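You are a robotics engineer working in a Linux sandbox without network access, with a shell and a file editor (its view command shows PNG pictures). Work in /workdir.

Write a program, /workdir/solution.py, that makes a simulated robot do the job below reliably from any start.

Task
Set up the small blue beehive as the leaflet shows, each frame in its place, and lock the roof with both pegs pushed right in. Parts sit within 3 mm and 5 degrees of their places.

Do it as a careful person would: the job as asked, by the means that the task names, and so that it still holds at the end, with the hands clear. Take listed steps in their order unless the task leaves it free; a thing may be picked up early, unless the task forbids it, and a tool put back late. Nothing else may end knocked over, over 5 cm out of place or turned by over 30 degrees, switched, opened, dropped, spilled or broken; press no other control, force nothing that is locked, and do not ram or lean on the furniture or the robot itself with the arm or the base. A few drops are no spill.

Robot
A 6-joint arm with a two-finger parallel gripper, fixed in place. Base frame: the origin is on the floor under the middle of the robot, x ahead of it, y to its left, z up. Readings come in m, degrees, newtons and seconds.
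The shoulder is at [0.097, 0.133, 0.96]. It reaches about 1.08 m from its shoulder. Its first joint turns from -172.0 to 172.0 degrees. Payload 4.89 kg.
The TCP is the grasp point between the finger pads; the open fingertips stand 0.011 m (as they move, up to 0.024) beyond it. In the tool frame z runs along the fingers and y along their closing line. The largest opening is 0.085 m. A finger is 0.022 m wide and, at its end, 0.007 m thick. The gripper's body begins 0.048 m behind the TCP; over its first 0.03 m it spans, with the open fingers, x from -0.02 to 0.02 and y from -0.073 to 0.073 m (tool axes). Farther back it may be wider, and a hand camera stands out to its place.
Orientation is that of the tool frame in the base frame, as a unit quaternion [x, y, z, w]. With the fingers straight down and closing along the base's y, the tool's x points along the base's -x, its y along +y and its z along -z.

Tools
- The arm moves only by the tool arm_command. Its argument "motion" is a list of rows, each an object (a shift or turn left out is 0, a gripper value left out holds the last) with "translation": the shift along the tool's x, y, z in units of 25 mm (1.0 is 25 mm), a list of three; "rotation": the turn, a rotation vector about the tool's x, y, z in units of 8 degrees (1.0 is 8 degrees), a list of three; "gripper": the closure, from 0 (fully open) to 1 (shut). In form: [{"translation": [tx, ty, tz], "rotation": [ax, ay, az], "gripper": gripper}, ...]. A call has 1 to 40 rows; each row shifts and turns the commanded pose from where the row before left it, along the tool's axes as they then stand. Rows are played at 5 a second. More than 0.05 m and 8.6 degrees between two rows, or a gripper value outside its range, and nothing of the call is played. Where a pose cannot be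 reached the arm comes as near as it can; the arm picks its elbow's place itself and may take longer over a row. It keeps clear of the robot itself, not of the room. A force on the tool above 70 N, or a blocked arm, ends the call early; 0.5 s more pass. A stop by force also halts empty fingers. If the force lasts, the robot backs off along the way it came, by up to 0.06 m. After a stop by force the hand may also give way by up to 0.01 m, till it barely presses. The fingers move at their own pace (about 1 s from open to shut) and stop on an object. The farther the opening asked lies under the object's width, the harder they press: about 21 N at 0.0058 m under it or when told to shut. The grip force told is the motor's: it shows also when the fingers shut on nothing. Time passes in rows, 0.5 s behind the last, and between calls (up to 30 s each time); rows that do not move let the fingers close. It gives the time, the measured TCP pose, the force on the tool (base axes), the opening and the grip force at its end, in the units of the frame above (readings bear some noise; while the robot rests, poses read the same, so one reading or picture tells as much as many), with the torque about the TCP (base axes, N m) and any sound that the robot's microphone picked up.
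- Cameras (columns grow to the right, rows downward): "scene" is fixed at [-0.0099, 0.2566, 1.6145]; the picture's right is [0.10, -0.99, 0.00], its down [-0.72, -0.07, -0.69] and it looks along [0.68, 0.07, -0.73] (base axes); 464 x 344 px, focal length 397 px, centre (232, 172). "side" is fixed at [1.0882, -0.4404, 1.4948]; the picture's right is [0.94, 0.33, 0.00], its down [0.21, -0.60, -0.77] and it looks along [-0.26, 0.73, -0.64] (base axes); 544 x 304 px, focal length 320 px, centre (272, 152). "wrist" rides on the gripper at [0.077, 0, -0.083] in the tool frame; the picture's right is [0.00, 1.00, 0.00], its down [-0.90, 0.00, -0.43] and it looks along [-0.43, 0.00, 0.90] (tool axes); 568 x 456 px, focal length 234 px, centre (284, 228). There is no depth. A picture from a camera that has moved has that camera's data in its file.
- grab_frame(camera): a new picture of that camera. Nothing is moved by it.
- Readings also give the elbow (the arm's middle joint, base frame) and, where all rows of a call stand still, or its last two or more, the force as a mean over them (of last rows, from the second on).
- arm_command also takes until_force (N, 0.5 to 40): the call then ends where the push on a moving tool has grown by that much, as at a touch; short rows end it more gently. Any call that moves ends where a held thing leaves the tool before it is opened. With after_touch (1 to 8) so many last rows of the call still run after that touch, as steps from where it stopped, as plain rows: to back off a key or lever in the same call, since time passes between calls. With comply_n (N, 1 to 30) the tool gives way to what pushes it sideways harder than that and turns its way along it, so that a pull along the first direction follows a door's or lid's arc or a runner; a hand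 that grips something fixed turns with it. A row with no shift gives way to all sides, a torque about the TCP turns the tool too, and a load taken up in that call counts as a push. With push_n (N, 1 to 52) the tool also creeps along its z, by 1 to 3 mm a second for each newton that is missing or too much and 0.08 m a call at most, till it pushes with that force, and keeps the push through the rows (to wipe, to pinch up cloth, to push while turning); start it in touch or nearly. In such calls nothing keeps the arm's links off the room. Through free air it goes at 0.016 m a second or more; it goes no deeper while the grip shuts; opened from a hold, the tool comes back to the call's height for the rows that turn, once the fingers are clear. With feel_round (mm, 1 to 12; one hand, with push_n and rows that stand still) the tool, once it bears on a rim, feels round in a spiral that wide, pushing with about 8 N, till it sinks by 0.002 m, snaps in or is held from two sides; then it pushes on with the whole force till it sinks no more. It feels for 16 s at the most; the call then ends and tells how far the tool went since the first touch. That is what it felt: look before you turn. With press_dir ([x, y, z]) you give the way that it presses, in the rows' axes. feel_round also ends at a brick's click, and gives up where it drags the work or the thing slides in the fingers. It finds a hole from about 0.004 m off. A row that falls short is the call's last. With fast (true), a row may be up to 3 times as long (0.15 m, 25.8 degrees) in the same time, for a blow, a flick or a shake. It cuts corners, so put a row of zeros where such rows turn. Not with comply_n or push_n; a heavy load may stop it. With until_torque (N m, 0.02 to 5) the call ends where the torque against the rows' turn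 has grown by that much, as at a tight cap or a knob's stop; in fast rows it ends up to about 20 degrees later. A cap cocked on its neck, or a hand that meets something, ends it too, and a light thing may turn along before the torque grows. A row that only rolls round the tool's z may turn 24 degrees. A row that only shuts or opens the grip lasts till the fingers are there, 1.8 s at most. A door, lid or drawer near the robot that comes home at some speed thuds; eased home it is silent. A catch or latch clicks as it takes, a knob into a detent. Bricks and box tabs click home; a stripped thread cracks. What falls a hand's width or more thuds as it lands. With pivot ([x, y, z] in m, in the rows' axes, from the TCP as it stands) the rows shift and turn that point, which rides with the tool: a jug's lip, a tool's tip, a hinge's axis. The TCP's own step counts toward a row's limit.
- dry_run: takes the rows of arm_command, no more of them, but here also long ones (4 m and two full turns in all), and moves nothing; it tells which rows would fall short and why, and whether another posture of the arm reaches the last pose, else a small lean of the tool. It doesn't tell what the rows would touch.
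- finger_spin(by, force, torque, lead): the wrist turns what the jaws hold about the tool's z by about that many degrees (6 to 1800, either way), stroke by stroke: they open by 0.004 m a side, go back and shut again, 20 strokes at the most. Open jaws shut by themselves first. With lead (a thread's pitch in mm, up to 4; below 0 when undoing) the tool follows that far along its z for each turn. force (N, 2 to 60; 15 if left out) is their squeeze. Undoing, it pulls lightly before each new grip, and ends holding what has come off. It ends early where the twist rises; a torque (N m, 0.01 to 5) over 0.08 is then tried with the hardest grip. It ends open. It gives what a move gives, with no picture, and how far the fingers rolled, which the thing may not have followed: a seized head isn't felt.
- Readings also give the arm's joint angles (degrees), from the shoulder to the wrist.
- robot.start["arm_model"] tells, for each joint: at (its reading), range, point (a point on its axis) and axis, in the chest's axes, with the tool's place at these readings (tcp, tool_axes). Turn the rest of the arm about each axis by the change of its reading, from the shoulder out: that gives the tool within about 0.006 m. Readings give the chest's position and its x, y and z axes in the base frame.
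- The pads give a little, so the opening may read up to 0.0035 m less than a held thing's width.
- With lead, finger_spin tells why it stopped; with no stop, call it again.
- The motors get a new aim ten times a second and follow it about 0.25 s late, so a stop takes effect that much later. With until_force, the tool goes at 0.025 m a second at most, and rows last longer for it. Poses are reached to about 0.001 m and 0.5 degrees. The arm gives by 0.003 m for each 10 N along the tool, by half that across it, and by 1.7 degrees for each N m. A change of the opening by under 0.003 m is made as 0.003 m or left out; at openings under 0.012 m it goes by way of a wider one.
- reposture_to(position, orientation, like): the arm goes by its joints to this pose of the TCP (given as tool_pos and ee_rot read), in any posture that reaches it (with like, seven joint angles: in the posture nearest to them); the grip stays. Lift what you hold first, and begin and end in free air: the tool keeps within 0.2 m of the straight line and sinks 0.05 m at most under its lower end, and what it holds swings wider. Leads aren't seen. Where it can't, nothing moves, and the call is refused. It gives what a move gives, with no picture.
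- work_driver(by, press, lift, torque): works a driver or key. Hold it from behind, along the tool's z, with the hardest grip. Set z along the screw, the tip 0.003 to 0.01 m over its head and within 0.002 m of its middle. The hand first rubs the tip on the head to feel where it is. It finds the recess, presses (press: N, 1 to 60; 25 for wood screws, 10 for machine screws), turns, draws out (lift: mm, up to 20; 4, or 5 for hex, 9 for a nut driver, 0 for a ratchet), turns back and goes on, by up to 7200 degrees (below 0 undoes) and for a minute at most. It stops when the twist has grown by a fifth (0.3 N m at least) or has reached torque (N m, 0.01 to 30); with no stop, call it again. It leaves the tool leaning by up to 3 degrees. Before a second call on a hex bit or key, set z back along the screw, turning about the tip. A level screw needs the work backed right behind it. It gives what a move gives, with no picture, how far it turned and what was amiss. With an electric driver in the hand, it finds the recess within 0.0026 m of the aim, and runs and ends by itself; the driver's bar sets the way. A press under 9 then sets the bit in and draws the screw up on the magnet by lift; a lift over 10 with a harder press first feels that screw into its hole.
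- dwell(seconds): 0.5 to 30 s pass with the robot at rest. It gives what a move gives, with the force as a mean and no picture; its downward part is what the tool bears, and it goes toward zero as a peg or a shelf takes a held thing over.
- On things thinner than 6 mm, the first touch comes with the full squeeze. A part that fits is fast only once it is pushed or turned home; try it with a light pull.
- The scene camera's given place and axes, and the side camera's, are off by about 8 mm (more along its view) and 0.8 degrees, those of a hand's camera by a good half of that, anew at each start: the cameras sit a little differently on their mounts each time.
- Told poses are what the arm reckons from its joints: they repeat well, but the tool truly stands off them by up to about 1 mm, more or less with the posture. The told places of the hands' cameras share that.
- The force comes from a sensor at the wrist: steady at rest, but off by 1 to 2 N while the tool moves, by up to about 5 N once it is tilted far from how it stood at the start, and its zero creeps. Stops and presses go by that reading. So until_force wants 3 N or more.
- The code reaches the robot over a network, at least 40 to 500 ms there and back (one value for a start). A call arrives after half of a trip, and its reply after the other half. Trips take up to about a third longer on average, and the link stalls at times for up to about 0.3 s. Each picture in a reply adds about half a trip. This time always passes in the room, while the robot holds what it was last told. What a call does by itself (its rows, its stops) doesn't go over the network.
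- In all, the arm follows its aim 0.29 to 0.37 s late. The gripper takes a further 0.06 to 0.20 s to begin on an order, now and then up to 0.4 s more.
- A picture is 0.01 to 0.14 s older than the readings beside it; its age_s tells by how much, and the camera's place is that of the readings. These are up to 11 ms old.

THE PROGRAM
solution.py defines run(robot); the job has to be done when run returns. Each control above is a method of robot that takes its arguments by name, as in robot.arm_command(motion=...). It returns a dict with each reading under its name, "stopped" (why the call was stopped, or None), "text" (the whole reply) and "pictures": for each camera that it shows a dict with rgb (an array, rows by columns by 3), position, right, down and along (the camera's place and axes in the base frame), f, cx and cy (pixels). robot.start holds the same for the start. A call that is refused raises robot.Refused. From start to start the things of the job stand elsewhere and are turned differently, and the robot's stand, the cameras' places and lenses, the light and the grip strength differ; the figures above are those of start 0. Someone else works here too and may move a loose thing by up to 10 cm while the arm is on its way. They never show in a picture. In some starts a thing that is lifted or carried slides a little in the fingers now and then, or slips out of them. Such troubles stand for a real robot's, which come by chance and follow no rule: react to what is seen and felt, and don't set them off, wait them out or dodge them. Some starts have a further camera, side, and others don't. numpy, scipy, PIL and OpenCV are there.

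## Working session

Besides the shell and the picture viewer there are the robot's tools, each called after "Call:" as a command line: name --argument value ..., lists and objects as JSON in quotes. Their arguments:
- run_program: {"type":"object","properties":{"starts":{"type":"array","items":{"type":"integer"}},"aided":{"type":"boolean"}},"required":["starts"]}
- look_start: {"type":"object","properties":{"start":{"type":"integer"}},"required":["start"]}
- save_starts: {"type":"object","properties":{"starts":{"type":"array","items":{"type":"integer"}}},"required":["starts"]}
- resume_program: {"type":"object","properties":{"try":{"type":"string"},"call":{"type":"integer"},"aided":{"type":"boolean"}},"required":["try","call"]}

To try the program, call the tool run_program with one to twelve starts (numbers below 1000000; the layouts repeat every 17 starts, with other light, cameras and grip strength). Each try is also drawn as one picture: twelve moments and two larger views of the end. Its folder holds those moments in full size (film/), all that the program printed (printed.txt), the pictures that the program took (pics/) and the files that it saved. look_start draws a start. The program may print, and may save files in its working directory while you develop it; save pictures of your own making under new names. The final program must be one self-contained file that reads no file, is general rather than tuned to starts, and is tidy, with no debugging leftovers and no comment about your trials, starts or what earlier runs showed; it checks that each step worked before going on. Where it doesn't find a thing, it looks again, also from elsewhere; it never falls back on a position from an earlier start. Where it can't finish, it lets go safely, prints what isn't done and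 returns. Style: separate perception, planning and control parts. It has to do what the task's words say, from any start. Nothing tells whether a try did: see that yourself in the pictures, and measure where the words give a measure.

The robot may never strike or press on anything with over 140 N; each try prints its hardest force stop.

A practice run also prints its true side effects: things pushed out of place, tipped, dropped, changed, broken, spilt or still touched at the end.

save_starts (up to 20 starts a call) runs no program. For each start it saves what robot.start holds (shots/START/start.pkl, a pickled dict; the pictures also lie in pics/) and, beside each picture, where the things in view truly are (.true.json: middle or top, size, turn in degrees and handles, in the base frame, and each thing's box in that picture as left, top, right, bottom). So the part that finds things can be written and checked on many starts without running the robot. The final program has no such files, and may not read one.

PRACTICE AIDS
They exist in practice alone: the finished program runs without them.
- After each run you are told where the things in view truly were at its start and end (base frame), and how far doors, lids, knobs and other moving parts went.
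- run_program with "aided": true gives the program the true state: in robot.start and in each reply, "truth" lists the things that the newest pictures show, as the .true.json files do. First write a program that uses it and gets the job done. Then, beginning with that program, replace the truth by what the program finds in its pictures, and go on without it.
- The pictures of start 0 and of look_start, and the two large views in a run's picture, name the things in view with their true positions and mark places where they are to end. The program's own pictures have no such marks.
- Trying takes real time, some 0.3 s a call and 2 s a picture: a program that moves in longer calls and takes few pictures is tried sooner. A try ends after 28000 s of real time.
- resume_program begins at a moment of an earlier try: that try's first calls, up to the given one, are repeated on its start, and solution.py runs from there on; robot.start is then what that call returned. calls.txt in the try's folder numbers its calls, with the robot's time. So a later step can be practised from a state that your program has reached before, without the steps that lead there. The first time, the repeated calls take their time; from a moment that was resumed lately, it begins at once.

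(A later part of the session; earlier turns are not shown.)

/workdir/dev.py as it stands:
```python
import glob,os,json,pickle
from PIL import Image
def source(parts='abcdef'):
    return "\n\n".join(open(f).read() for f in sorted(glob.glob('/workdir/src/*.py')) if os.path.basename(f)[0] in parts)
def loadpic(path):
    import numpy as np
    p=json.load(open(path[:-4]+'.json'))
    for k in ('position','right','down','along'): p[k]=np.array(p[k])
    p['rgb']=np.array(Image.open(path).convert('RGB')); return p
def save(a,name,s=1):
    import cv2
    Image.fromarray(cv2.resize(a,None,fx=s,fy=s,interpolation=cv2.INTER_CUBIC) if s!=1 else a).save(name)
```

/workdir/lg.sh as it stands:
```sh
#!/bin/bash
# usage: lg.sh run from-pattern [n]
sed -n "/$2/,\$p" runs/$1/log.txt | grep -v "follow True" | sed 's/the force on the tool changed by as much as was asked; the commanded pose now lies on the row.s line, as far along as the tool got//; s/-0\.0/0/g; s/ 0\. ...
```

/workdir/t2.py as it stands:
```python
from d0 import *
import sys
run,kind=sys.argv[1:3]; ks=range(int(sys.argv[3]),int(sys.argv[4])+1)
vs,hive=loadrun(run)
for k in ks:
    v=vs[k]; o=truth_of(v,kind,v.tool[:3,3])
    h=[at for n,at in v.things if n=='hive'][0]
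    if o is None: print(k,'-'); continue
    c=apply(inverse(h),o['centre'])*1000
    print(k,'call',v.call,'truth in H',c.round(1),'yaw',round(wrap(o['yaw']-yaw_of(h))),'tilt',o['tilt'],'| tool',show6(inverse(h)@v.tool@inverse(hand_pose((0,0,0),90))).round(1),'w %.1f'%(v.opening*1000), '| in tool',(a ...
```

```bash
cd /workdir && cat d0.py | head -80; cat g1.py; cat src/e_kinematics.py
```

```text
import numpy as np, pickle, cv2, time, json, glob
from dev import *
exec(source('abcdefg'))
np.set_printoptions(precision=2,suppress=True,linewidth=160)
def load(run):
    d=pickle.load(open(f'runs/{run}/views.pkl','rb')); out=[]
    for r in d['views']:
        v=View(r['pic'],r['tool'],r['opening']); v.camera=v.told@d['mount']; v.tag=r['tag']; v.truth=r['truth']; out.append(v)
    return out,d['hive']
def tile(ims,name,cols=2,s=1):
    h=max(i.shape[0] for i in ims); w=max(i.shape[1] for i in ims)
    ims=[np.pad(i,((0,h-i.shape[0]),(0,w-i.shape[1]),(0,0))) for i in ims]
    while len(ims)%cols: ims.append(ims[0]*0)
    a=np.vstack([np.hstack(ims[k:k+cols]) for k in range(0,len(ims),cols)])
    Image.fromarray(cv2.resize(a,None,fx=s,fy=s,interpolation=cv2.INTER_AREA if s<1 else cv2.INTER_CUBIC)).save(name)
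def overlay(v,items,s=3,crop=None,bodies=()):
    im=cv2.resize(v.rgb,None,fx=s,fy=s,interpolation=cv2.INTER_CUBIC); allp=[]
    for shape,at in items:
        idx,px,n=edge_points(v,shape,at,bodies); allp.append(px)
        for p in px: cv2.circle(im,tuple(np.round(((p+0.5)*s-0.5)*4).astype(int)),3,(255,0,0),-1,cv2.LINE_AA,2)
    if crop is not None and len(np.vstack(allp)):
        px=np.vstack(allp); lo=np.maximum((px.min(0)-crop)*s,0).astype(int); hi=((px.max(0)+crop)*s).astype(int); im=im[lo[1]:hi[1],lo[0]:hi[0]]
    return im
def show6(t): d=untwist(t); return np.r_[d[:3]*1000,np.degrees(d[3:])]
RUNS=[f'009_start{k}' for k in (0,2,3,5,6,9,11,14,16)]
NAMES={'red-marked honey frame':'honey','pale wax frame':'wax','frame feeder':'feeder','entrance gate':'gate','crown board':'crown','queen cage':'cage','cork bung':'cork','hive roof':'roof','roof peg':'peg','hive body':'hive'}
def truth_pose(o):
    n=NAMES.get(o['name']); c=flat_pose(*o['centre'],o['yaw'])
    if n in('honey','wax','feeder'): return c@shift(z=0.0425)
    if n=='gate': return c@shift(z=-0.026)
    if n=='crown': return c@shift(z=-0.0145)
    if n=='cage': return c@turn(Y,o['tilt'])@shift(z=-0.027)
    if n=='cork': return c@shift(z=-0.0115)
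    if n=='roof': return c@shift(z=-0.059)
    if n=='peg': return c@shift(y=0.0015)
    if n=='hive': return c@shift(0,0.0165,-0.058)
def truths(vs):
    d={}
    for v in vs:
        for o in v.truth or []:
            if o['name'] in NAMES: d[(o['name'],tuple(o['centre']))]=o
    return [(NAMES[o['name']],truth_pose(o),o) for o in d.values()]
def loadrun(run):
    d=pickle.load(open(f'runs/{run}/views.pkl','rb')); out=[]
    for r in d['views']:
        v=View(r['pic'],r['tool'],r['opening']); v.camera=v.told@d['mount']; v.truth=r['truth']; v.things=r['things']; v.call=r['call']; out.append(v)
    return out,d['hive']
ALL=dict(SHAPES,hive=HIVE,board=BOARD,rack=RACK,holder=HOLDER)
def edge_report(shape,items,reach=2.5):
    acc={}
    for v,at,bodies in items:
        idx,px,n=edge_points(v,shape,at,bodies)
        if len(idx)<3: continue
        e=shape.edges[idx]; miss,clear=nearest_edges(v,px,n,e,reach); cr=crowded(px,n,e)
        terms=motion_terms(v,apply(at,shape.points[idx]),n)@at[:3,:3]*MM
        for k in np.unique(e):
            m=(e==k)&(clear>0.4)&~cr
            if m.sum()>=2: acc.setdefault(k,[]).append((terms[m],miss[m]))
    for k,l in sorted(acc.items()):
        if shape.kinds[shape.edges==k][0]==2: continue
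        A=np.vstack([a for a,b in l]); b=np.concatenate([b for a,b in l]); w0=np.concatenate([np.full(len(b),1/len(b)) for a,b in l]); x=np.zeros(3)
        for it in range(8):
            w=w0/(1+((b-A@x)/0.5)**2); N=A.T@(A*w[:,None])/0.3**2+np.eye(3)/9; x=np.linalg.solve(N,A.T@(w*b)/0.3**2)
        p=shape.points[shape.edges==k].mean(0)*1000; t=shape.tangents[shape.edges==k][0]
        print(f'{k:3d} {shape.tags[k]:8s} dir {"xyz"[np.abs(t).argmax()]} at',p,'->',p+x,'sd',np.sqrt(np.diag(np.linalg.inv(N))),len(l),'rms %.2f'%np.median(np.abs(b-A@x)))
KIND={'red-marked honey frame':'honey frame','pale wax frame':'wax frame','frame feeder':'feeder','entrance gate':'gate','crown board':'crown board','queen cage':'queen cage','cork bung':'cork','hive roof':'roof','roof peg':'peg','hive body':'hive'}
def truth_of(v,kind,near):
    os_=[o for o in v.truth or [] if KIND.get(o['name'])==kind]
    return min(os_,key=lambda o:np.linalg.norm(np.array(o['centre'])-near),default=None)
def believed(vs,k,kind,near=None):
    """pose of the thing after view k was used (the one nearest to the tool)"""
    v=vs[min(k+1,len(vs)-1)]; near=vs[k].tool[:3,3] if near is None else near
    return min((at for n,at in v.things if n==kind),key=lambda at:np.linalg.norm(at[:3,3]-near))
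def crop(v,point,half=60,s=4,items=(),bodies=()):
    im=overlay(v,items,s,bodies=bodies); c=v.project(np.array([point]))[0][0]
    im=np.pad(im,((half*s,)*2,(half*s,)*2,(0,0))); x,y=(np.clip(c,0,(v.width,v.height))*s).astype(int)
    return im[y:y+2*half*s,x:x+2*half*s]
from d0 import *
exec(source('efg'))
LAY={};START={}
for k in range(17):
    d={}
    for f in sorted(glob.glob(f'shots/{k}/pics/*.true.json')):
        t=json.load(open(f)); t=t if isinstance(t,list) else t.get('things',t)
        for o in t: d[(o['name'],tuple(o['centre']))]=o
    LAY[k]=list(d.values()); START[k]=pickle.load(open(f'shots/{k}/start.pkl','rb'))
K={'roof':'roof','crown':'crown board','feeder':'feeder','honey':'honey frame','wax':'wax frame','gate':'gate','cage':'queen cage','cork':'cork','peg':'peg'}
def scene_of(k):
    g=[o for o in LAY[k] if o['name']=='entrance gate'][0]['centre']
    H=flat_pose(g[0]-0.124,g[1]+0.298,0.752,-45)@shift(0,0.0165,0)
    sc=Scene(H); sc.things.append(Thing('board',BOARD,H@shift(y=-0.0547)))
    for o in LAY[k]:
        n=NAMES.get(o['name'])
        if n in K:
            at=truth_pose(o)
            if n=='cage' and o['tilt']>40:
                at=flat_pose(*o['centre'][:2],0.740,o['yaw']+180)@resting(SHAPES['queen cage'],turn(Y,86)); at[:2,3]+=np.array(o['centre'][:2])-apply(at,(0,0,0.027))[:2]
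            sc.things.append(Thing(K[n],SHAPES[K[n]],at))
    sc.things.append(Thing('rack',RACK,sc.parts('feeder')[0].at@shift(z=-0.097)))
    sc.things.append(Thing('holder',HOLDER,sc.parts('gate')[0].at))
    return sc
if __name__=='__main__':
  for k in range(17):
    sc=scene_of(k); pl=Planner(START[k]); hd=Handling(pl); out=f'{k:2d}'; t=time.time()
    for st in leaflet():
        site=sc.parts(st.site)[0]; c=[p for p in sc.parts(st.kind) if p.base is None]
        if not c: out+=f' | {st.kind[:4]} unseen'; continue
        part=c[0]
        o,to=hd.plan(part,st,sc)
        if o is None: out+=f' | {st.kind[:4]} NONE'
        else:
            out+=f' | {st.kind[:4]} {o.cost:.1f}'
            if to is not st:
                out+=f' stage{to.place[0,3]*1000:.0f},{yaw_of(to.place):.0f},z{to.place[2,2]:.1f} w{o.grip.width*1000:.0f}'; part.at=sc.parts('board')[0].at@to.place; o,to=hd.plan(part,st,sc); out+=f' {o.cost:.1f}'
        part.at=site.at@st.place; part.attach(site)
    print(out,'%.1fs'%(time.time()-t))
# ======================================================================================
# Planning: reach
# ======================================================================================

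DOWN = np.diag([-1.0, 1.0, -1.0, 1.0])


def hand_pose(point, heading, lean=0.0, sway=0.0):
    """The tool at a point, fingers down, its camera looking towards the heading.

    A positive lean swings the fingers towards the heading, which lowers the camera; sway tips them sideways.
    """
    return pose(point) @ turn(Z, heading) @ turn(Y, -lean) @ turn(X, sway) @ DOWN


class Kinematics:
    """The arm's measures, and its joint angles for a tool pose (elbow up, wrist not flipped)."""

    def __init__(self, start):
        model = start["arm_model"]
        chest = pose(start["chest position"], np.array(start["chest axes"]).T)
        foot, _, _, elbow, wrist, hub, _ = apply(chest, model["point"])
        tcp = apply(chest, model["tcp"])
        side = chest[:3, :3] @ model["axis"][1]
        fingers = chest[:3, :3] @ model["axis"][6]

        def in_plane(v):
            return np.linalg.norm(v - (v @ side) * side)

        self.foot = foot
        self.upper, self.fore = in_plane(elbow - foot), in_plane(wrist - elbow)
        self.fore_offset, self.offset = (wrist - foot) @ side, (hub - foot) @ side
        self.hand = (tcp - hub) @ fingers
        self.link = np.linalg.norm(tcp - self.hand * fingers - hub)
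        self.limits = np.delete(np.array(model["range"]), 2, axis=0)

    def wrist_axes(self, point, fingers):
        """The wrist's centre, the normal of the arm's plane, and the direction of the link before the wrist."""
        centre = point - self.hand * fingers
        out = centre - self.foot
        swing = np.arctan2(out[1], out[0]) - np.arcsin(min(1.0, self.offset / np.hypot(*out[:2])))
        side = np.array([-np.sin(swing), np.cos(swing), 0.0])
        return centre, side, unit(np.cross(fingers, side))

    def roll(self, tool):
        """The last joint's angle."""
        link = self.wrist_axes(tool[:3, 3], tool[:3, 2])[2]
        return np.degrees(np.arctan2(link @ tool[:3, 1], -link @ tool[:3, 0]))

    def rolled(self, point, fingers, roll):
        """The tool pose with the fingers this way and the last joint at this angle."""
        link = self.wrist_axes(point, fingers)[2]
        return pose(point, np.column_stack([-link, np.cross(fingers, -link), fingers])) @ turn(Z, roll)

    def solve(self, tool):
        """The six joint angles and points along the arm's outer links, or None if out of reach."""
        fingers = tool[:3, 2]
        centre, side, link = self.wrist_axes(tool[:3, 3], fingers)
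        ahead = np.cross(side, Z)
        hub = centre - self.link * link
        out, up = (hub - self.foot) @ ahead, (hub - self.foot)[2]
        cosine = (out ** 2 + up ** 2 - self.upper ** 2 - self.fore ** 2) / (2 * self.upper * self.fore)
        if abs(cosine) > 1:
            return None
        bend = np.arccos(cosine)
        lift = np.arctan2(out, up) - np.arctan2(self.fore * np.sin(bend), self.upper + self.fore * cosine)
        pitch = np.arctan2(link @ ahead, link[2])
        pitch += 2 * np.pi * (pitch < -np.pi / 2)
        joints = np.degrees([np.arctan2(ahead[1], ahead[0]), lift, bend, lift + bend + np.pi / 2 - pitch,
                             np.pi / 2 - np.arcsin(fingers @ side), np.radians(self.roll(tool))])
        wrist = hub - (self.offset - self.fore_offset) * side
        elbow = self.foot + self.upper * (np.sin(lift) * ahead + np.cos(lift) * Z) + self.fore_offset * side
        links = [centre + 0.03 * fingers, centre - 0.02 * fingers, hub, hub - 0.02 * link, (hub + wrist) / 2, wrist,
                 *(wrist + share * (elbow - wrist) for share in (0.15, 0.3, 0.5, 0.75))]
        return joints, np.array(links)

    def swing(self, start, end, share):
        """A pose on the way round the robot's foot, with the last joint turning evenly and so within its range."""
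        ends = np.array([start[:3, 3], end[:3, 3]]) - self.foot
        radii, angles = np.hypot(ends[:, 0], ends[:, 1]), np.arctan2(ends[:, 1], ends[:, 0])
        weights = np.array([1 - share, share])
        radius, angle = weights @ radii, weights @ angles
        point = self.foot + [radius * np.cos(angle), radius * np.sin(angle), weights @ ends[:, 2]]
        fingers = unit(sum(weight * turn(Z, np.degrees(angle - own))[:3, :3] @ tool[:3, 2]
                           for weight, own, tool in zip(weights, angles, (start, end))))
        return self.rolled(point, fingers, weights @ [self.roll(start), self.roll(end)])
```

```bash
cd /workdir && ./lg.sh 014_start4 "== gate" 45 190; echo ------; ./lg.sh 014_start2 "== roof" 32 190; ls runs/014_start4 runs/014_start4/film | head -30
```

```text
== gate in its guides #32 t=66
   found [('feeder', '[-275.2 31.5 96.8 0 0 0]'), ('queen cage', '[414.9 -113.9 0 0 0 19.9]'), ('rack', '[-274.8 31.1 -0.2 0 0 0.1]')] missing ['gate']
   found [] missing ['gate']
   found [('gate', '[297.4 -142.8 0 0 0 0.8]'), ('holder', '[298.8 -141.3 0.1 0 0 -0.8]')] missing []
   plan gate in its guides cost 0.1 w48 open62 at [297.4 -142.8 0 0 0 0.8]
   track gate v[43] True d=[-0.2 -0.2 0 0 0 -0.1] 1.00/86
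   #91 feel True left=[-0.9 -0.4 0.4 0.1 -0.1 0.2] F=[-0.1 -0.8  1.2] M=[08 04 04]
   track gate v[44] True d=[-0.1 0.1 -0.6 0 0 0.1] 0.76/86
   #93 feel True left=[-0.6 0 -0.2 0 -0.1 0.1] F=[ 0.  -0.7  1. ] M=[07 05 03]
   track gate v[45] True d=[0 0 -0.1 0 0 0] 0.72/86
   #95 shut 48.1
   #96 feel True left=[-0.1 -0.2 0 0 0 0] F=[ 0.3 -0.4  0.1] M=[05 03 02]
   #97 stopped=stopped in row 21: the held thing left the tool; the commanded pose is now the measured one F=[ 0.3 -0.7  0.5] M=[0.1  04 03] w=0.0251 {}
   #97 follow False left=[24.8 45.0 79.1 -0.2 0 0.4]
!! gate in its guides: the gate slipped out
   found [('gate', '[145.8 -76.4 0 0 0 -0.2]')] missing []
   plan gate in its guides cost 0.1 w48 open62 at [145.8 -76.4 0 0 0 -0.2]
   track gate v[47] True d=[2.2 -6.3 -0.1 0 0 1.9] 0.25/174 0.45/174 0.45/174 0.64/174 0.64/174
   plan gate in its guides cost 0.1 w48 open62 at [148.0 -82.6 -0.1 0 0 1.7]
   track gate v[48] True d=[0.4 0 0.1 0 0 -0.1] 0.65/174 0.36/174 0.36/174 0.38/174 0.63/174
   #109 feel True left=[-0.6 -0.2 0.3 -0.3 0.1 0.1] F=[ 0.1 -0.6  1. ] M=[07 06 03]
   track gate v[49] True d=[-0.4 -0.6 -1.6 0 0 -0.2] 0.37/174 0.47/174 0.64/150 0.47/174 0.62/174
   #111 feel True left=[0.1 0.3 0.1 -0.2 0.1 0.3] F=[ 0.  -0.5  1. ] M=[05 04 01]
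   track gate v[50] True d=[-0.1 0.3 0 0 0 0.4] 0.65/150 0.44/174 0.44/174 0.44/174
   #113 shut 0
!! gate in its guides: the grip on the gate failed
   plan gate in its guides cost 0.1 w48 open62 at [148.0 -82.9 -1.7 0 0 1.8]
   track gate v[51] True d=[-3.4 2.8 0.8 0 0 -0.4] 0.33/150 0.47/150 0.51/150 0.45/150 0.59/174
   plan gate in its guides cost 0.1 w48 open62 at [144.5 -80.2 -0.8 0 0 1.4]
   track gate v[52] True d=[0 0.2 0.1 0 0 0.3] 0.66/174 0.53/174 0.58/174 0.58/174
   #123 feel True left=[-0.9 0.2 -0.3 -0.2 0.1 0.4] F=[-0.1 -0.5  1.3] M=[04 03 02]
   track gate v[53] True d=[-0.4 -1.3 -0.8 0 0 0.3] 0.66/150 0.46/174 0.42/174 0.46/174
   #125 shut 0
!! gate in its guides: the grip on the gate failed
   plan gate in its guides cost 0.1 w48 open62 at [144.2 -81.4 -1.5 0 0 2.0]
   track gate v[54] True d=[-14.2 -0.6 1.0 0 0 1.1] 0.17/150 0.52/150 0.42/150 0.31/150 0.51/174
   plan gate in its guides cost 0.1 w48 open62 at [130.0 -82.5 -0.5 0 0 3.1]
   track gate v[55] True d=[-0.4 6.9 0.4 0 0 0.6] 0.43/174 0.59/174 0.57/174 0.59/174 0.63/174
   plan gate in its guides cost 0.1 w48 open62 at [129.3 -75.6 -0.2 0 0 3.8]
   track gate v[56] True d=[-0.9 -7.2 4.7 -3.0 0.5 0.5] 0.51/174 0.45/174 0.45/174 0.45/174 0.66/174
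!! gate in its guides: the hand cannot get at the gate
!! gave up: too many tries
!! not done: gate in its guides, honey frame in slot 1, honey frame in slot 4, wax frame in slot 2, wax frame in slot 3, feeder in slot 5, crown board on the hive, cork in the round hole, qu
------
== roof on the hive #209 t=432
   track roof v[67] True d=[0.3 0.2 0.2 0 0 0.2] 0.81/315
   plan roof on the hive cost 0.9 w16 open30 at [230.2 58.0 0.4 0.1 0 -98.3]
   track roof v[68] True d=[-0.2 0.3 -0.2 0 0 -0.1] 0.95/234
   #216 feel True left=[-0.5 0.8 0.3 -0.3 -0.2 -0.1] F=[0.1 0.3 0.2] M=[06  04  01]
   track roof v[69] True d=[0.4 -0.2 -0.4 0 0 0] 0.92/194
   #218 feel True left=[0.1 0.9 0.6 -0.3 -0.3 -0.1] F=[ 0.  -0.1  0.5] M=[01  03  02]
   track roof v[70] True d=[0 0 0 0 0 0] 0.92/194
   #220 shut 16.1
   #221 feel True left=[-0.1 -0.1 -0.7 0 0 0] F=[-0.1  0.1 -3.7] M=[03  0.    0.  ]
   #222 stopped=stopped in row 9: the held thing left the tool; the commanded pose is now the measured one F=[ 0.3 -0.5 -0.1] M=[06 04 01] w=0.0 {'heard': 'thud'}
   #222 follow False left=[86.4 215.9 -19.7 -17.0 -0.3 -97.1]
!! roof on the hive: the roof slipped out
   found [('roof', '[221.7 55.5 0.4 0 0 76.0]')] missing []
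   track roof v[72] True d=[-0.5 0.3 0.2 0 0 0] 0.64/369 0.63/369 0.63/369 0.63/369 0.73/369
   plan roof on the hive cost 0.8 w16 open30 at [221.3 55.1 0.6 0 0 -104.0]
   track roof v[73] True d=[0 0 -0.1 0 0 -0.1] 0.97/231
   #233 feel True left=[-0.3 -0.2 0.2 0.1 0 -0.3] F=[-0.1 -0.3 -0.2] M=[ 02 01  0.  ]
   track roof v[74] True d=[0.5 0 -0.5 0 0 0] 0.92/206
   #235 shut 16.1
   #236 feel True left=[-0.7 0 -0.2 0 0 0] F=[ 0.4 -0.1 -0.5] M=[01 05 0.  ]
   track_held roof v75 SLID [-0.4 0.1 -10.5 0 0.6 0.1] d=[-0.4 0.1 -10.5 0 0.6 0.1] 06/187 0.95/191 0.75/187 0.75/187 0.95/190 0.64/187 0.95/190
   track hive v[75] None d=[0 0 0 0 0 0] 00/0
   track_held roof v76 firm d=[0 -0.1 0.1 0 0 0] 0.84/191
   track hive v[76] None d=[0 0 0 0 0 0] 00/0
   #244 stopped=stopped in row 19:  F=[ 0.4  0.1 -2.9] M=[08 02 01] w=0.0161 {}
   #244 feel False left=[-0.5 -0.2 3.9 0 0.4 -0.2] F=[ 0.4  0.1 -2.9] M=[08 02 01]
   track hive v[77, 78] True d=[-0.2 0.8 0.1 0 0 0.1] 0.88/230
   track_placed roof v[77, 78] True d=[-0.6 -0.9 0.9 -0.2 0.3 -0.3] 0.92/584
   let_go True off=[-0.6 -0.9 0.9 -0.2 0.3 -0.3]
!! done: roof on the hive
== left peg in #249 t=521
runs/014_start4:
calls.txt
film
film.png
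log.txt
pics
printed.txt
solution.py
views.pkl

runs/014_start4/film:
00_0s.png
01_25s.png
02_43s.png
03_60s.png
04_87s.png
05_105s.png
06_120s.png
07_153s.png
08_171s.png
09_206s.png
10_230s.png
11_263s.png
```

```bash
cd /workdir && ./lg.sh 014_start9 "== roof" 60 190; echo ------; grep -c SLID runs/014_start*/log.txt; grep SLID runs/014_start{9,11}/log.txt | cut -c1-150
```

```text
== roof on the hive #204 t=414
   track roof v[66] True d=[-0.3 0.2 0.5 0 0 0] 0.64/380 0.65/380 0.65/380 0.65/380 0.75/383
   plan roof on the hive cost 1.5 w16 open30 at [320.4 80.1 0.8 0 -0.2 53.0]
   track roof v[67] True d=[-0.4 -0.2 -0.2 0 0 0] 0.97/292
   #211 feel True left=[0.2 0.7 -0.2 0.1 -0.4 -0.1] F=[-1.4 -0.4  1.2] M=[ 03 -0.11 02]
   track roof v[68] True d=[0 -0.1 -0.4 0 0 0] 0.82/175
   #213 shut 16.1
   #214 feel True left=[-0.1 0.1 -0.2 0 -0.1 0] F=[-1.  -1.  -3.3] M=[ 0.11 08  02]
   track_held roof v69 firm d=[0.1 -0.4 -0.2 -0.1 0 0.1] 0.89/160
   track hive v[69] None d=[0 0 0 0 0 0] 00/0
   #218 stopped=stopped in row 29:  F=[-0.3 -1.3 -2.4] M=[0.23 0.   07] w=0.0161 {}
   #218 feel False left=[17.2 -1.2 46.4 -0.1 0.2 0.1] F=[-0.3 -1.3 -2.4] M=[0.23 0.   07]
   track_held roof v70 firm d=[0 -0.1 0 0 0 0] 0.90/160
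   track hive v[70] None d=[0 0 0 0 0 0] 00/0
   #222 stopped=stopped in row 28:  F=[-1.6 -0.4 -3.5] M=[ 08 -0.17  06] w=0.0161 {}
   #222 feel False left=[17.2 -0.5 46.1 -0.1 0.1 0] F=[-1.6 -0.4 -3.5] M=[ 08 -0.17  06]
   track_held roof v71 firm d=[0 0 0 0 0 0] 0.91/160
   track hive v[71] None d=[0 0 0 0 0 0] 00/0
   #226 stopped=stopped in row 28:  F=[-1.  -0.3 -3.7] M=[ 04 -0.17  07] w=0.0161 {}
   #226 feel False left=[16.8 -0.7 47.0 0.2 0.1 -0.1] F=[-1.  -0.3 -3.7] M=[ 04 -0.17  07]
   track_held roof v72 SLID [0.4 -0.8 -0.3 -0.3 -0.2 0.2] d=[0.3 -0.3 -0.1 -0.2 -0.1 0] 0.88/159 0.88/158
   track hive v[72] None d=[0 0 0 0 0 0] 00/0
   #230 stopped=stopped in row 28:  F=[-0.7 -0.9 -2.6] M=[0.18 04 06] w=0.0161 {}
   #230 feel False left=[16.3 -1.0 46.8 0 0.1 0] F=[-0.7 -0.9 -2.6] M=[0.18 04 06]
   track_held roof v73 firm d=[0 -0.1 0 0 0 0] 0.88/159
   track hive v[73] None d=[0 0 0 0 0 0] 00/0
   #234 stopped=stopped in row 28:  F=[-0.4 -1.  -1.6] M=[0.13 0.   04] w=0.0161 {}
   #234 feel False left=[16.5 -1.1 46.7 -0.1 0.2 -0.1] F=[-0.4 -1.  -1.6] M=[0.13 0.   04]
   track_held roof v74 firm d=[0 0 0 0 0 0] 0.90/159
   track hive v[74] None d=[0 0 0 0 0 0] 00/0
   #238 stopped=stopped in row 28:  F=[-0.6 -0.7 -2.5] M=[ 05 04  03] w=0.0161 {}
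   #238 feel False left=[16.1 -1.0 46.9 0 0.2 -0.1] F=[-0.6 -0.7 -2.5] M=[ 05 04  03]
   track_held roof v75 firm d=[0.1 0 0 0 0 0] 0.89/159
   track hive v[75] None d=[0 0 0 0 0 0] 00/0
   #242 stopped=stopped in row 28:  F=[-1.4 -0.3 -1.3] M=[ 09 -0.13  05] w=0.0161 {}
   #242 feel False left=[16.5 -1.1 46.8 0 0.2 -0.1] F=[-1.4 -0.3 -1.3] M=[ 09 -0.13  05]
   track_held roof v76 firm d=[0 0 0 0 0 0] 0.90/159
   track hive v[76] None d=[0 0 0 0 0 0] 00/0
   #246 stopped=stopped in row 29:  F=[-0.9 -0.5 -3. ] M=[ 0.11 01  04] w=0.0161 {}
   #246 feel False left=[15.8 -0.7 46.6 0.1 0.1 -0.1] F=[-0.9 -0.5 -3. ] M=[ 0.11 01  04]
!! roof on the hive: the roof does not go in
   found [] missing ['roof']
   found [] missing ['roof']
   found [] missing ['roof']
   found [] missing ['roof']
   found [] missing ['roof']
   found [] missing ['roof']
   found [] missing ['roof']
   found [] missing ['roof']
   found [] missing ['roof']
!! roof on the hive: no roof was found
   found [] missing ['roof']
   found [] missing ['roof']
   found [] missing ['roof']
!! roof on the hive: no roof was found
   found [] missing ['roof']
   found [] missing ['roof']
   found [] missing ['roof']
!! roof on the hive: no roof was found
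!! gave up: too many tries
------
runs/014_start0/log.txt:2
runs/014_start1/log.txt:1
runs/014_start10/log.txt:5
runs/014_start11/log.txt:1
runs/014_start16/log.txt:3
runs/014_start2/log.txt:4
runs/014_start3/log.txt:0
runs/014_start4/log.txt:0
runs/014_start5/log.txt:5
runs/014_start6/log.txt:2
runs/014_start7/log.txt:3
runs/014_start9/log.txt:1
runs/014_start9/log.txt:   track_held roof v72 SLID [0.4 -0.8 -0.3 -0.3 -0.2 0.2] d=[0.3 -0.3 -0.1 -0.2 -0.1 0.0] 0.88/159 0.88/158
runs/014_start11/log.txt:   track_held wax frame v54 SLID [0.2 -0.1 -3.9 -0.8 -0.1 0.1] d=[0.2 -0.1 -3.9 -0.8 -0.1 0.1] 0.65/100 0.84/101 0.84/101 0.8
```

```bash
cd /workdir && python t2.py 014_start9 roof 66 78 | cut -c1-220; python t2.py 014_start9 hive 60 66 | cut -c1-120;  python t2.py 014_start9 hive 77 80 | cut -c1-120; python t2.py 014_start4 gate 43 50 | cut -c1-200; cat runs/014_start9/printed.txt | tail -20 | cut -c1-300
```

```text
66 call 206 truth in H [319.4  85.1  60. ] yaw 54 tilt 0 | tool [140.5 111.  165.4  33.  -27.8 -77.8] w 39.9 | in tool [-65.7 -53.6 191.3]
67 call 209 truth in H [319.4  85.1  60. ] yaw 54 tilt 0 | tool [300.8  60.9 193.7  19.1  -6.1 -35.5] w 30.1 | in tool [ 16.4  -1.1 136.1]
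68 call 212 truth in H [319.4  85.1  60. ] yaw 54 tilt 0 | tool [315.5  79.9 129.3  19.1  -6.1 -35.5] w 30.1 | in tool [17.3 -0.2 67.4]
69 call 216 truth in H [  1.1  -0.4 220. ] yaw 0 tilt 0 | tool [ -5.5   0.6 289.7  15.5 -15.1 -89.3] w 16.1 | in tool [17.  -1.3 67.9]
70 call 220 truth in H [  1.1  -0.4 219. ] yaw 0 tilt 0 | tool [ -6.    0.4 288.6  15.5 -15.4 -89.3] w 16.1 | in tool [16.7 -0.9 67.9]
71 call 224 truth in H [  1.1  -0.4 220. ] yaw 0 tilt 0 | tool [ -6.    0.7 289.1  15.5 -15.4 -89.3] w 16.1 | in tool [16.6 -1.3 67.5]
72 call 228 truth in H [  1.1  -0.4 220. ] yaw 0 tilt 0 | tool [ -5.6   0.4 289.   15.7 -14.9 -89.4] w 16.1 | in tool [16.7 -1.4 67.2]
73 call 232 truth in H [  0.4   0.3 220. ] yaw 0 tilt 0 | tool [ -6.1   0.6 289.2  15.6 -14.9 -89.4] w 16.1 | in tool [16.9 -0.9 67.3]
74 call 236 truth in H [  0.4   0.3 220. ] yaw 0 tilt 0 | tool [ -6.6   0.3 289.   15.7 -14.9 -89.4] w 16.1 | in tool [16.4 -0.7 67.3]
75 call 240 truth in H [  0.4   0.3 220. ] yaw 0 tilt 0 | tool [ -6.2   0.6 289.1  15.7 -14.9 -89.4] w 16.1 | in tool [16.8 -0.9 67.3]
76 call 244 truth in H [  0.4   0.3 220. ] yaw 0 tilt 0 | tool [ -6.6   0.6 289.   15.7 -14.9 -89.4] w 16.1 | in tool [16.4 -0.9 67.3]
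77 call 251 truth in H [ 22.6 258.7  48. ] yaw 1 tilt 180 | tool [ -0.6 -24.  390.1   5.    0.    1.1] w 19.6 | in tool [-251.5  -28.3  365.2]
78 call 253 truth in H [ 22.6 258.7  48. ] yaw 1 tilt 180 | tool [-62.2  33.2 390.3   4.6   2.1  50.9] w 19.6 | in tool [ -46.9 -228.2  347.7]
60 call 187 truth in H [ -0.6 -16.8  59. ] yaw 0 tilt 0 | tool [ 72.4   0.2 217.8   0.3  -0.1  -0.3] w 31.5 | in tool [ 
61 -
62 call 193 truth in H [ -0.5 -17.1  59. ] yaw 0 tilt 0 | tool [ 408.3 -185.8   65.6   -0.1    0.5  -61.7] w 50.4 | in t
63 call 197 truth in H [ -0.5 -17.1  59. ] yaw 0 tilt 0 | tool [-17.6  -0.  223.9   0.2   0.7 -90.1] w 36.0 | in tool [-
64 call 199 truth in H [  0.5 -16.8  59. ] yaw 0 tilt 0 | tool [-17.    1.3 194.7   0.2   0.7 -89.6] w 36.0 | in tool [-
65 call 204 truth in H [  0.1 -16.9  59. ] yaw 0 tilt 0 | tool [-17.    2.3 217.9  -0.3   0.9 -89.5] w 39.9 | in tool [-
66 call 206 truth in H [  0.7 -18.1  59. ] yaw 1 tilt 0 | tool [140.5 111.  165.4  33.  -27.8 -77.8] w 39.9 | in tool [ 
77 call 251 truth in H [  0.7 -18.1  59. ] yaw 1 tilt 0 | tool [ -0.6 -24.  390.1   5.    0.    1.1] w 19.6 | in tool [ 
78 call 253 truth in H [  0.7 -18.1  59. ] yaw 1 tilt 0 | tool [-62.2  33.2 390.3   4.6   2.1  50.9] w 19.6 | in tool [1
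79 call 255 truth in H [  0.7 -18.1  59. ] yaw 1 tilt 0 | tool [ 101.4   26.8  388.2   -6.8   18.5 -137.9] w 19.6 | in t
80 call 257 truth in H [  0.7 -18.1  59. ] yaw 1 tilt 0 | tool [-350.4   30.7  250.8    5.1    0.1    1. ] w 19.6 | in t
43 call 89 truth in H [ 297.4 -142.9   24.9] yaw 0 tilt 0 | tool [ 296.8 -182.1  121.6   20.     0.3    0.9] w 62.4 | in tool [ -3.7  -1.5 104.2]
44 call 92 truth in H [ 297.4 -142.9   24.9] yaw 0 tilt 0 | tool [ 296.6 -158.8   55.5   20.     0.3    0.9] w 62.4 | in tool [-4.5 -1.2 34.2]
45 call 94 truth in H [ 297.4 -142.9   24.9] yaw 0 tilt 0 | tool [ 297.1 -158.3   54.7   20.     0.3    0.9] w 62.4 | in tool [-4.3 -0.7 33.2]
46 call 101 truth in H [146.6 -78.   22.9] yaw -173 tilt 90 | tool [ 33.5 -42.5 326.6 -14.6  -2.2  15.1] w 52.1 | in tool [-15.2 -98.2 310.5]
47 call 104 truth in H [146.6 -78.   22.9] yaw -173 tilt 90 | tool [ 146.2 -115.1  121.6   20.2   -0.1    0.1] w 62.1 | in tool [ -0.7  -0.3 105.4]
48 call 107 truth in H [146.6 -78.   22.9] yaw -173 tilt 90 | tool [ 149.  -121.8  121.8   20.2    0.1    1.5] w 62.1 | in tool [ -7.    1.4 107.9]
49 call 110 truth in H [146.6 -78.   22.9] yaw -173 tilt 90 | tool [148.3 -98.4  55.7  20.2   0.1   1.6] w 62.1 | in tool [-7.8  1.2 37.8]
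50 call 112 truth in H [146.6 -78.   22.9] yaw -173 tilt 90 | tool [148.2 -98.3  54.1  20.2   0.2   1.6] w 62.1 | in tool [-8.3  1.1 36.3]
roof on the hive: the roof does not go in
roof on the hive: no roof was found
roof on the hive: no roof was found
roof on the hive: no roof was found
gave up: too many tries
not done: roof on the hive, left peg in, right peg in
steps done 9 real 676s cpu 55s
```

View /workdir/runs/014_start9/film.png

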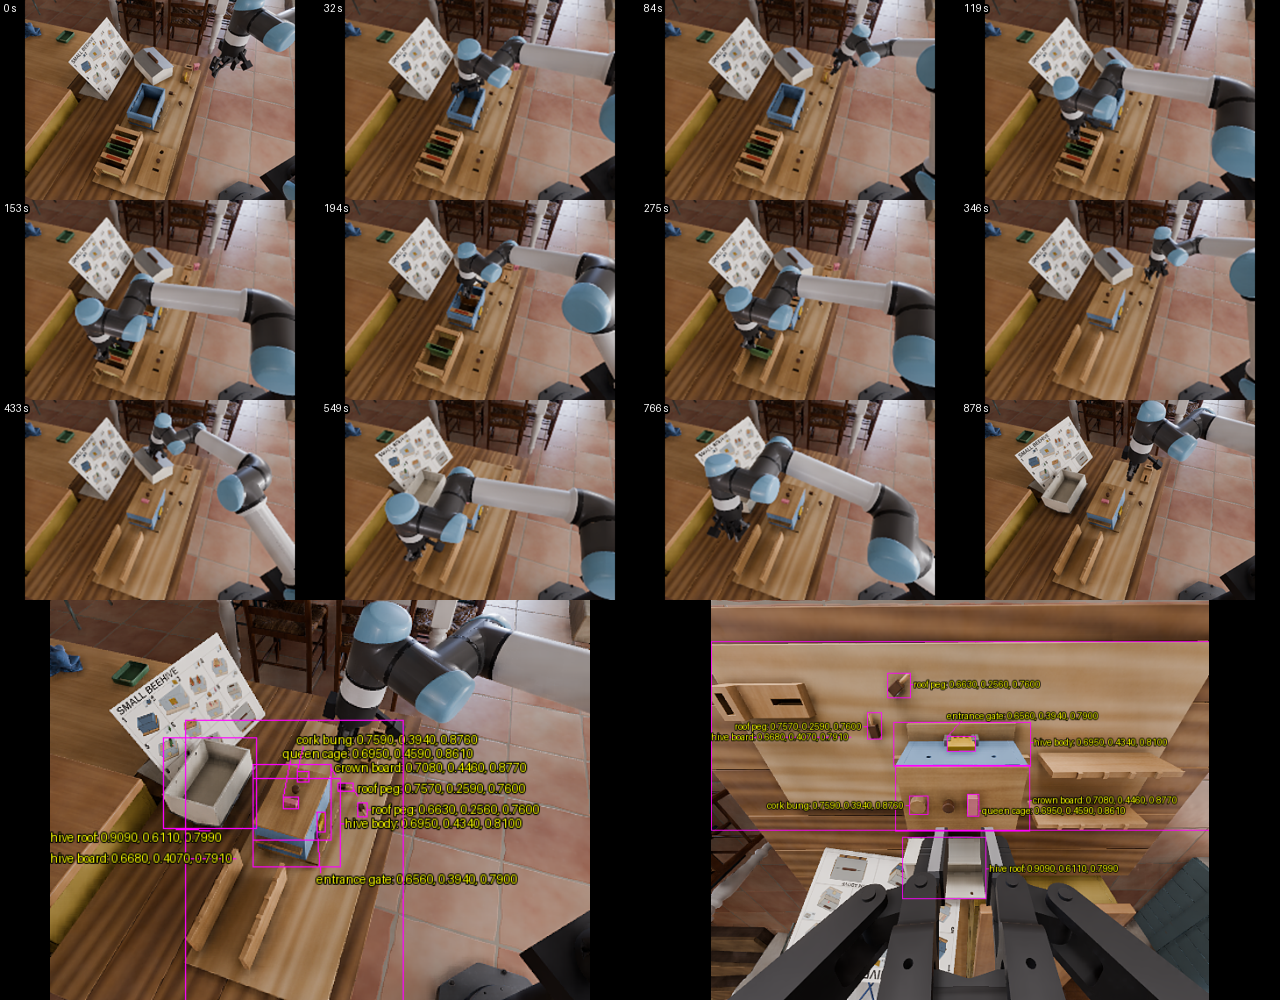

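```bash
cd /workdir && ./lg.sh 014_start11 "== honey frame in slot 1" 140 150 | grep -vE "^   track (hive|honey|wax|feeder).*True d=\[-?0?\.?[0-9]? " | head -90; grep -n "track hive\|track crown" runs/014_start9/log.txt | tail -22 | head -13 | cut -c1-140
```

```text
== honey frame in slot 1 #47 t=120
   plan honey frame in slot 1 cost 3.0 w22 open36 at [-229.1 29.4 97.2 0 0 0]
   #52 feel True left=[-0.3 -1.3 0.9 -0.4 0 0] F=[0.  0.6 1.3] M=[-0.11  0.   02]
   #54 feel True left=[0.5 -0.7 0.1 -0.4 0 0.1] F=[ 0.3 -0.2  0.3] M=[ 01  03 02]
   #56 shut 22.1
   #57 feel True left=[-0.1 -0.2 0.4 0 0 0] F=[-0.3  0.1 -1.5] M=[03 06 03]
   track_held honey frame v23 firm d=[0.4 -0.1 0.1 -0.1 0 0.1] 0.90/153
   track_held honey frame v24 firm d=[0 0 -0.1 -0.1 0 0] 0.94/145
   #63 feel True left=[1.0 -0.4 0.6 -0.4 -0.2 0.1] F=[-0.4  0.  -1. ] M=[01 07 01]
   #63 trim left=[1.0 -0.4 0.6 -0.4 -0.2 0.1]
   track_placed honey frame v[25] True d=[-0.4 -0.4 0.6 0.4 -0.2 0] 0.97/153
   let_go True off=[-0.4 -0.4 0.6 0.4 -0.2 0]
!! done: honey frame in slot 1
== honey frame in slot 4 #66 t=154
   plan honey frame in slot 4 cost 0 w22 open36 at [-320.8 29.5 97.3 0 0 0]
   #71 feel True left=[-0.6 -0.4 -0.3 0 0.3 0] F=[-0.2  0.2  0.5] M=[05 05 02]
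   #73 shut 22.1
   #74 feel True left=[-0.4 -1.4 -0.8 0 0 0] F=[ 0.   1.  -1.5] M=[-0.15 01 03]
   track_held honey frame v28 firm d=[0.3 -0.4 -0.2 0.1 0 0.1] 0.76/157
   track_held honey frame v29 firm d=[0 0 0.2 0.3 0 0] 0.83/143
   #80 stopped=stopped in row 17:  F=[-0.4 -0.1  0.8] M=[ 04 -0.11 02] w=0.0221 {}
   #80 feel False left=[0.5 -0.1 6.1 -0.1 0.1 0.2] F=[-0.4 -0.1  0.8] M=[ 04 -0.11 02]
   track_held honey frame v30 firm d=[0 -0.1 -0.2 -0.2 0 0] 0.84/143
   #84 stopped=stopped in row 17:  F=[-0.5  0.   1.2] M=[ 05 -0.12 02] w=0.0221 {}
   #84 feel False left=[0.4 0.1 5.5 -0.1 -0.1 0.2] F=[-0.5  0.   1.2] M=[ 05 -0.12 02]
   track_held honey frame v31 firm d=[0 0 0 0 0 0] 0.83/145
   #88 stopped=stopped in row 7:  F=[-0.5  0.5  0.2] M=[09 05 02] w=0.0221 {}
   #88 feel False left=[-0.4 0.2 22.8 -0.1 -0.3 0.1] F=[-0.5  0.5  0.2] M=[09 05 02]
   track_held honey frame v32 firm d=[0 0 0 0 0 0] 0.83/143
   #92 stopped=stopped in row 7:  F=[0.  0.8 0.1] M=[08 09 03] w=0.0221 {}
   #92 feel False left=[0.6 0.2 23.6 -0.1 -0.1 0.2] F=[0.  0.8 0.1] M=[08 09 03]
   track_held honey frame v33 firm d=[0 0 0.2 0.2 0 0] 0.87/143
   #96 stopped=stopped in row 19:  F=[-1.1  0.1  0.8] M=[05 -0.14 03] w=0.0221 {}
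   #96 feel False left=[0.2 0.1 5.7 -0.1 0 0.2] F=[-1.1  0.1  0.8] M=[05 -0.14 03]
   track_held honey frame v34 firm d=[0 -0.1 -0.2 -0.2 0 0] 0.85/143
   #100 stopped=stopped in row 19:  F=[-0.8  0.1  1.7] M=[04 -0.1  02] w=0.0221 {}
   #100 feel False left=[0.2 -0.2 5.5 -0.1 -0.2 0.1] F=[-0.8  0.1  1.7] M=[04 -0.1  02]
   track_held honey frame v35 firm d=[0 0 0 0 0 0] 0.83/143
   #104 stopped=stopped in row 8:  F=[ 0.   0.1 -0.4] M=[02  01 03] w=0.0221 {}
   #104 feel False left=[0.1 0.6 22.5 0 -0.5 0] F=[ 0.   0.1 -0.4] M=[02  01 03]
   track_held honey frame v36 firm d=[0 0.2 0.3 0.1 0 0.1] 0.76/145
   #108 stopped=stopped in row 6:  F=[-0.8  0.7  0.1] M=[-0.11 -0.15 04] w=0.0221 {}
   #108 feel False left=[0.4 0.6 24.1 0.1 0.4 0.1] F=[-0.8  0.7  0.1] M=[-0.11 -0.15 04]
!! honey frame in slot 4: the honey frame does not go in
   #110 stopped=None F=[-0.6  0.5 -0.7] M=[-0.1  -0.11 05] w=0.0265 {'heard': 'thud'}
   found [] missing ['honey frame']
   found [('honey frame', '[37.1 0.6 97.1 0 0 -2.2]')] missing []
   plan honey frame in slot 4 cost 0 w22 open36 at [37.1 0.6 97.1 0 0 -2.2]
   plan honey frame in slot 4 cost 0 w22 open36 at [36.3 -0.5 110.3 -0.5 -0.4 0.3]
   #123 feel True left=[-0.1 -0.4 -0.7 -0.1 -0.2 0.2] F=[-0.3 -0.1 -0.4] M=[ 0.   04 01]
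   #125 shut 22.1
   #126 feel True left=[0.3 -0.6 -0.2 0 0 0] F=[ 0.   0.2 -1.3] M=[05 01 04]
   track_held honey frame v42 firm d=[0.4 -0.3 0.2 0.1 0 0] 0.89/153
   track_held honey frame v43 firm d=[0 0 0 0 0 0] 0.95/143
   #132 stopped=stopped in row 21:  F=[-0.8  0.1  1.9] M=[09 04 06] w=0.0221 {}
   #132 feel False left=[-0.2 -0.6 3.0 -0.2 -0.4 -0.2] F=[-0.8  0.1  1.9] M=[09 04 06]
   track_placed honey frame v[44] True d=[-0.3 -0.5 -0.4 0 -0.1 -0.1] 0.99/152
   let_go True off=[-0.3 -0.5 -0.4 0 -0.1 -0.1]
!! done: honey frame in slot 4
== wax frame in slot 2 #135 t=280
   plan wax frame in slot 2 cost 0.6 w22 open36 at [-183.1 29.4 97.1 0 0 0]
   #140 feel True left=[1.0 -1.3 0.4 -0.2 -0.1 -0.2] F=[0.3 0.7 0. ] M=[-0.11  03 03]
   #142 feel True left=[0.3 -0.3 -0.4 -0.2 -0.1 -0.3] F=[-0.1  0.1  0.8] M=[05 04 01]
   #144 shut 22.1
   #145 feel True left=[0.5 -0.2 -0.4 0 0 0] F=[-0.1 -0.4 -0.8] M=[ 05 04 05]
   track_held wax frame v48 firm d=[0.3 -0.1 0.1 -0.1 0 0.2] 0.80/97
   track_held wax frame v49 firm d=[-0.1 0 -0.1 0 0 -0.1] 0.86/91
   #151 feel True left=[0.7 0.2 0.8 -0.2 -0.2 -0.1] F=[ 0.6  0.4 -0.4] M=[07  04 02]
   #151 trim left=[0.7 0.2 0.8 -0.2 -0.2 -0.1]
   track_placed wax frame v[50] True d=[0.2 -0.4 0.4 0.4 0.1 -0.4] 1.00/96
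   let_go True off=[0.2 -0.4 0.4 0.4 0.1 -0.4]
!! done: wax frame in slot 2
== wax frame in slot 3 #154 t=314
   plan wax frame in slot 3 cost 0.6 w22 open36 at [-366.7 29.5 97.2 -0.1 0 0.2]
   #159 feel True left=[-0.9 -0.5 -1.0 -0.2 0 -0.2] F=[-0.3 -0.3  0.8] M=[ 06 04 02]
   #161 feel True left=[-0.7 -0.4 -0.8 -0.2 0 -0.1] F=[-0.4  0.   1. ] M=[ 01 04 03]
   #163 shut 22.1
   #164 feel True left=[-0.6 -0.4 -0.9 0 0 0] F=[ 0.  -0.1 -0.6] M=[01 01 03]
   track_held wax frame v54 SLID [0.2 -0.1 -3.9 -0.8 -0.1 0.1] d=[0.2 -0.1 -3.9 -0.8 -0.1 0.1] 0.65/100 0.84/101 0.84/101 0.84/101 0.91/101 0.91/101 0
   track_held wax frame v55 firm d=[0 0 0 0 0 0] 0.84/101
   track_held wax frame v56 firm d=[0.1 0 0.1 0 0 0] 0.91/89
   #172 feel True left=[0.4 -0.2 3.4 -0.2 -0.5 -0.1] F=[0.4 1.  3.4] M=[-0.28  0.19 04]
   track_placed wax frame v[57] True d=[0 0 -0.1 -0.2 0 -0.1] 0.98/96
   let_go True off=[0 0 -0.1 -0.2 0 -0.1]
!! done: wax frame in slot 3
== feeder in slot 5 #175 t=354
   plan feeder in slot 5 cost 3.0 w22 open36 at [-274.9 29.5 97.2 0 0 0]
   #180 feel True left=[-0.4 -0.2 0.1 0.1 -0.2 -0.2] F=[-0.1  0.   0.9] M=[01 04 03]
   #182 shut 22.1
   #183 feel True left=[0.2 -0.2 0 0.1 0 0] F=[ 0.5  0.3 -0.7] M=[05  06 05]
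128:   track hive v[53] True d=[0.0 -0.1 -0.0 -0.0 -0.0 -0.1] 0.87/218
130:   track hive v[54] True d=[-0.2 -0.1 -0.1 0.0 0.0 0.1] 0.86/175
144:   track hive v[58] True d=[0.5 -0.2 0.2 0.0 0.0 -0.0] 0.85/236
145:   track crown board v[58] True d=[-0.1 -0.1 0.4 -0.0 0.0 0.2] 0.93/307
147:   track hive v[59] True d=[0.2 -0.0 0.2 0.0 -0.0 0.0] 0.88/247
148:   track crown board v[59] True d=[0.1 0.0 -0.4 -0.0 -0.0 -0.0] 0.91/254
151:   track hive v[60] True d=[-0.1 0.2 0.0 -0.0 -0.0 -0.0] 0.86/227
152:   track crown board v[60] True d=[0.1 -0.3 0.2 -0.0 0.0 -0.1] 0.90/317
164:   track hive v[63] True d=[-0.8 -0.3 0.0 0.0 0.0 -0.5] 0.58/86 0.63/87 0.70/87 0.51/191
165:   track crown board v[63] True d=[0.6 1.1 -1.0 0.0 0.0 0.8] 0.92/236
167:   track hive v[64] True d=[0.4 0.1 -0.0 -0.0 -0.0 -0.1] 0.74/89
168:   track crown board v[64] True d=[-0.2 0.0 -0.2 0.0 -0.0 0.0] 0.92/218
171:   track hive v[65] True d=[-0.4 1.3 -0.0 -0.0 -0.0 -0.5] 0.70/96 0.68/99 0.74/133 0.53/87
```

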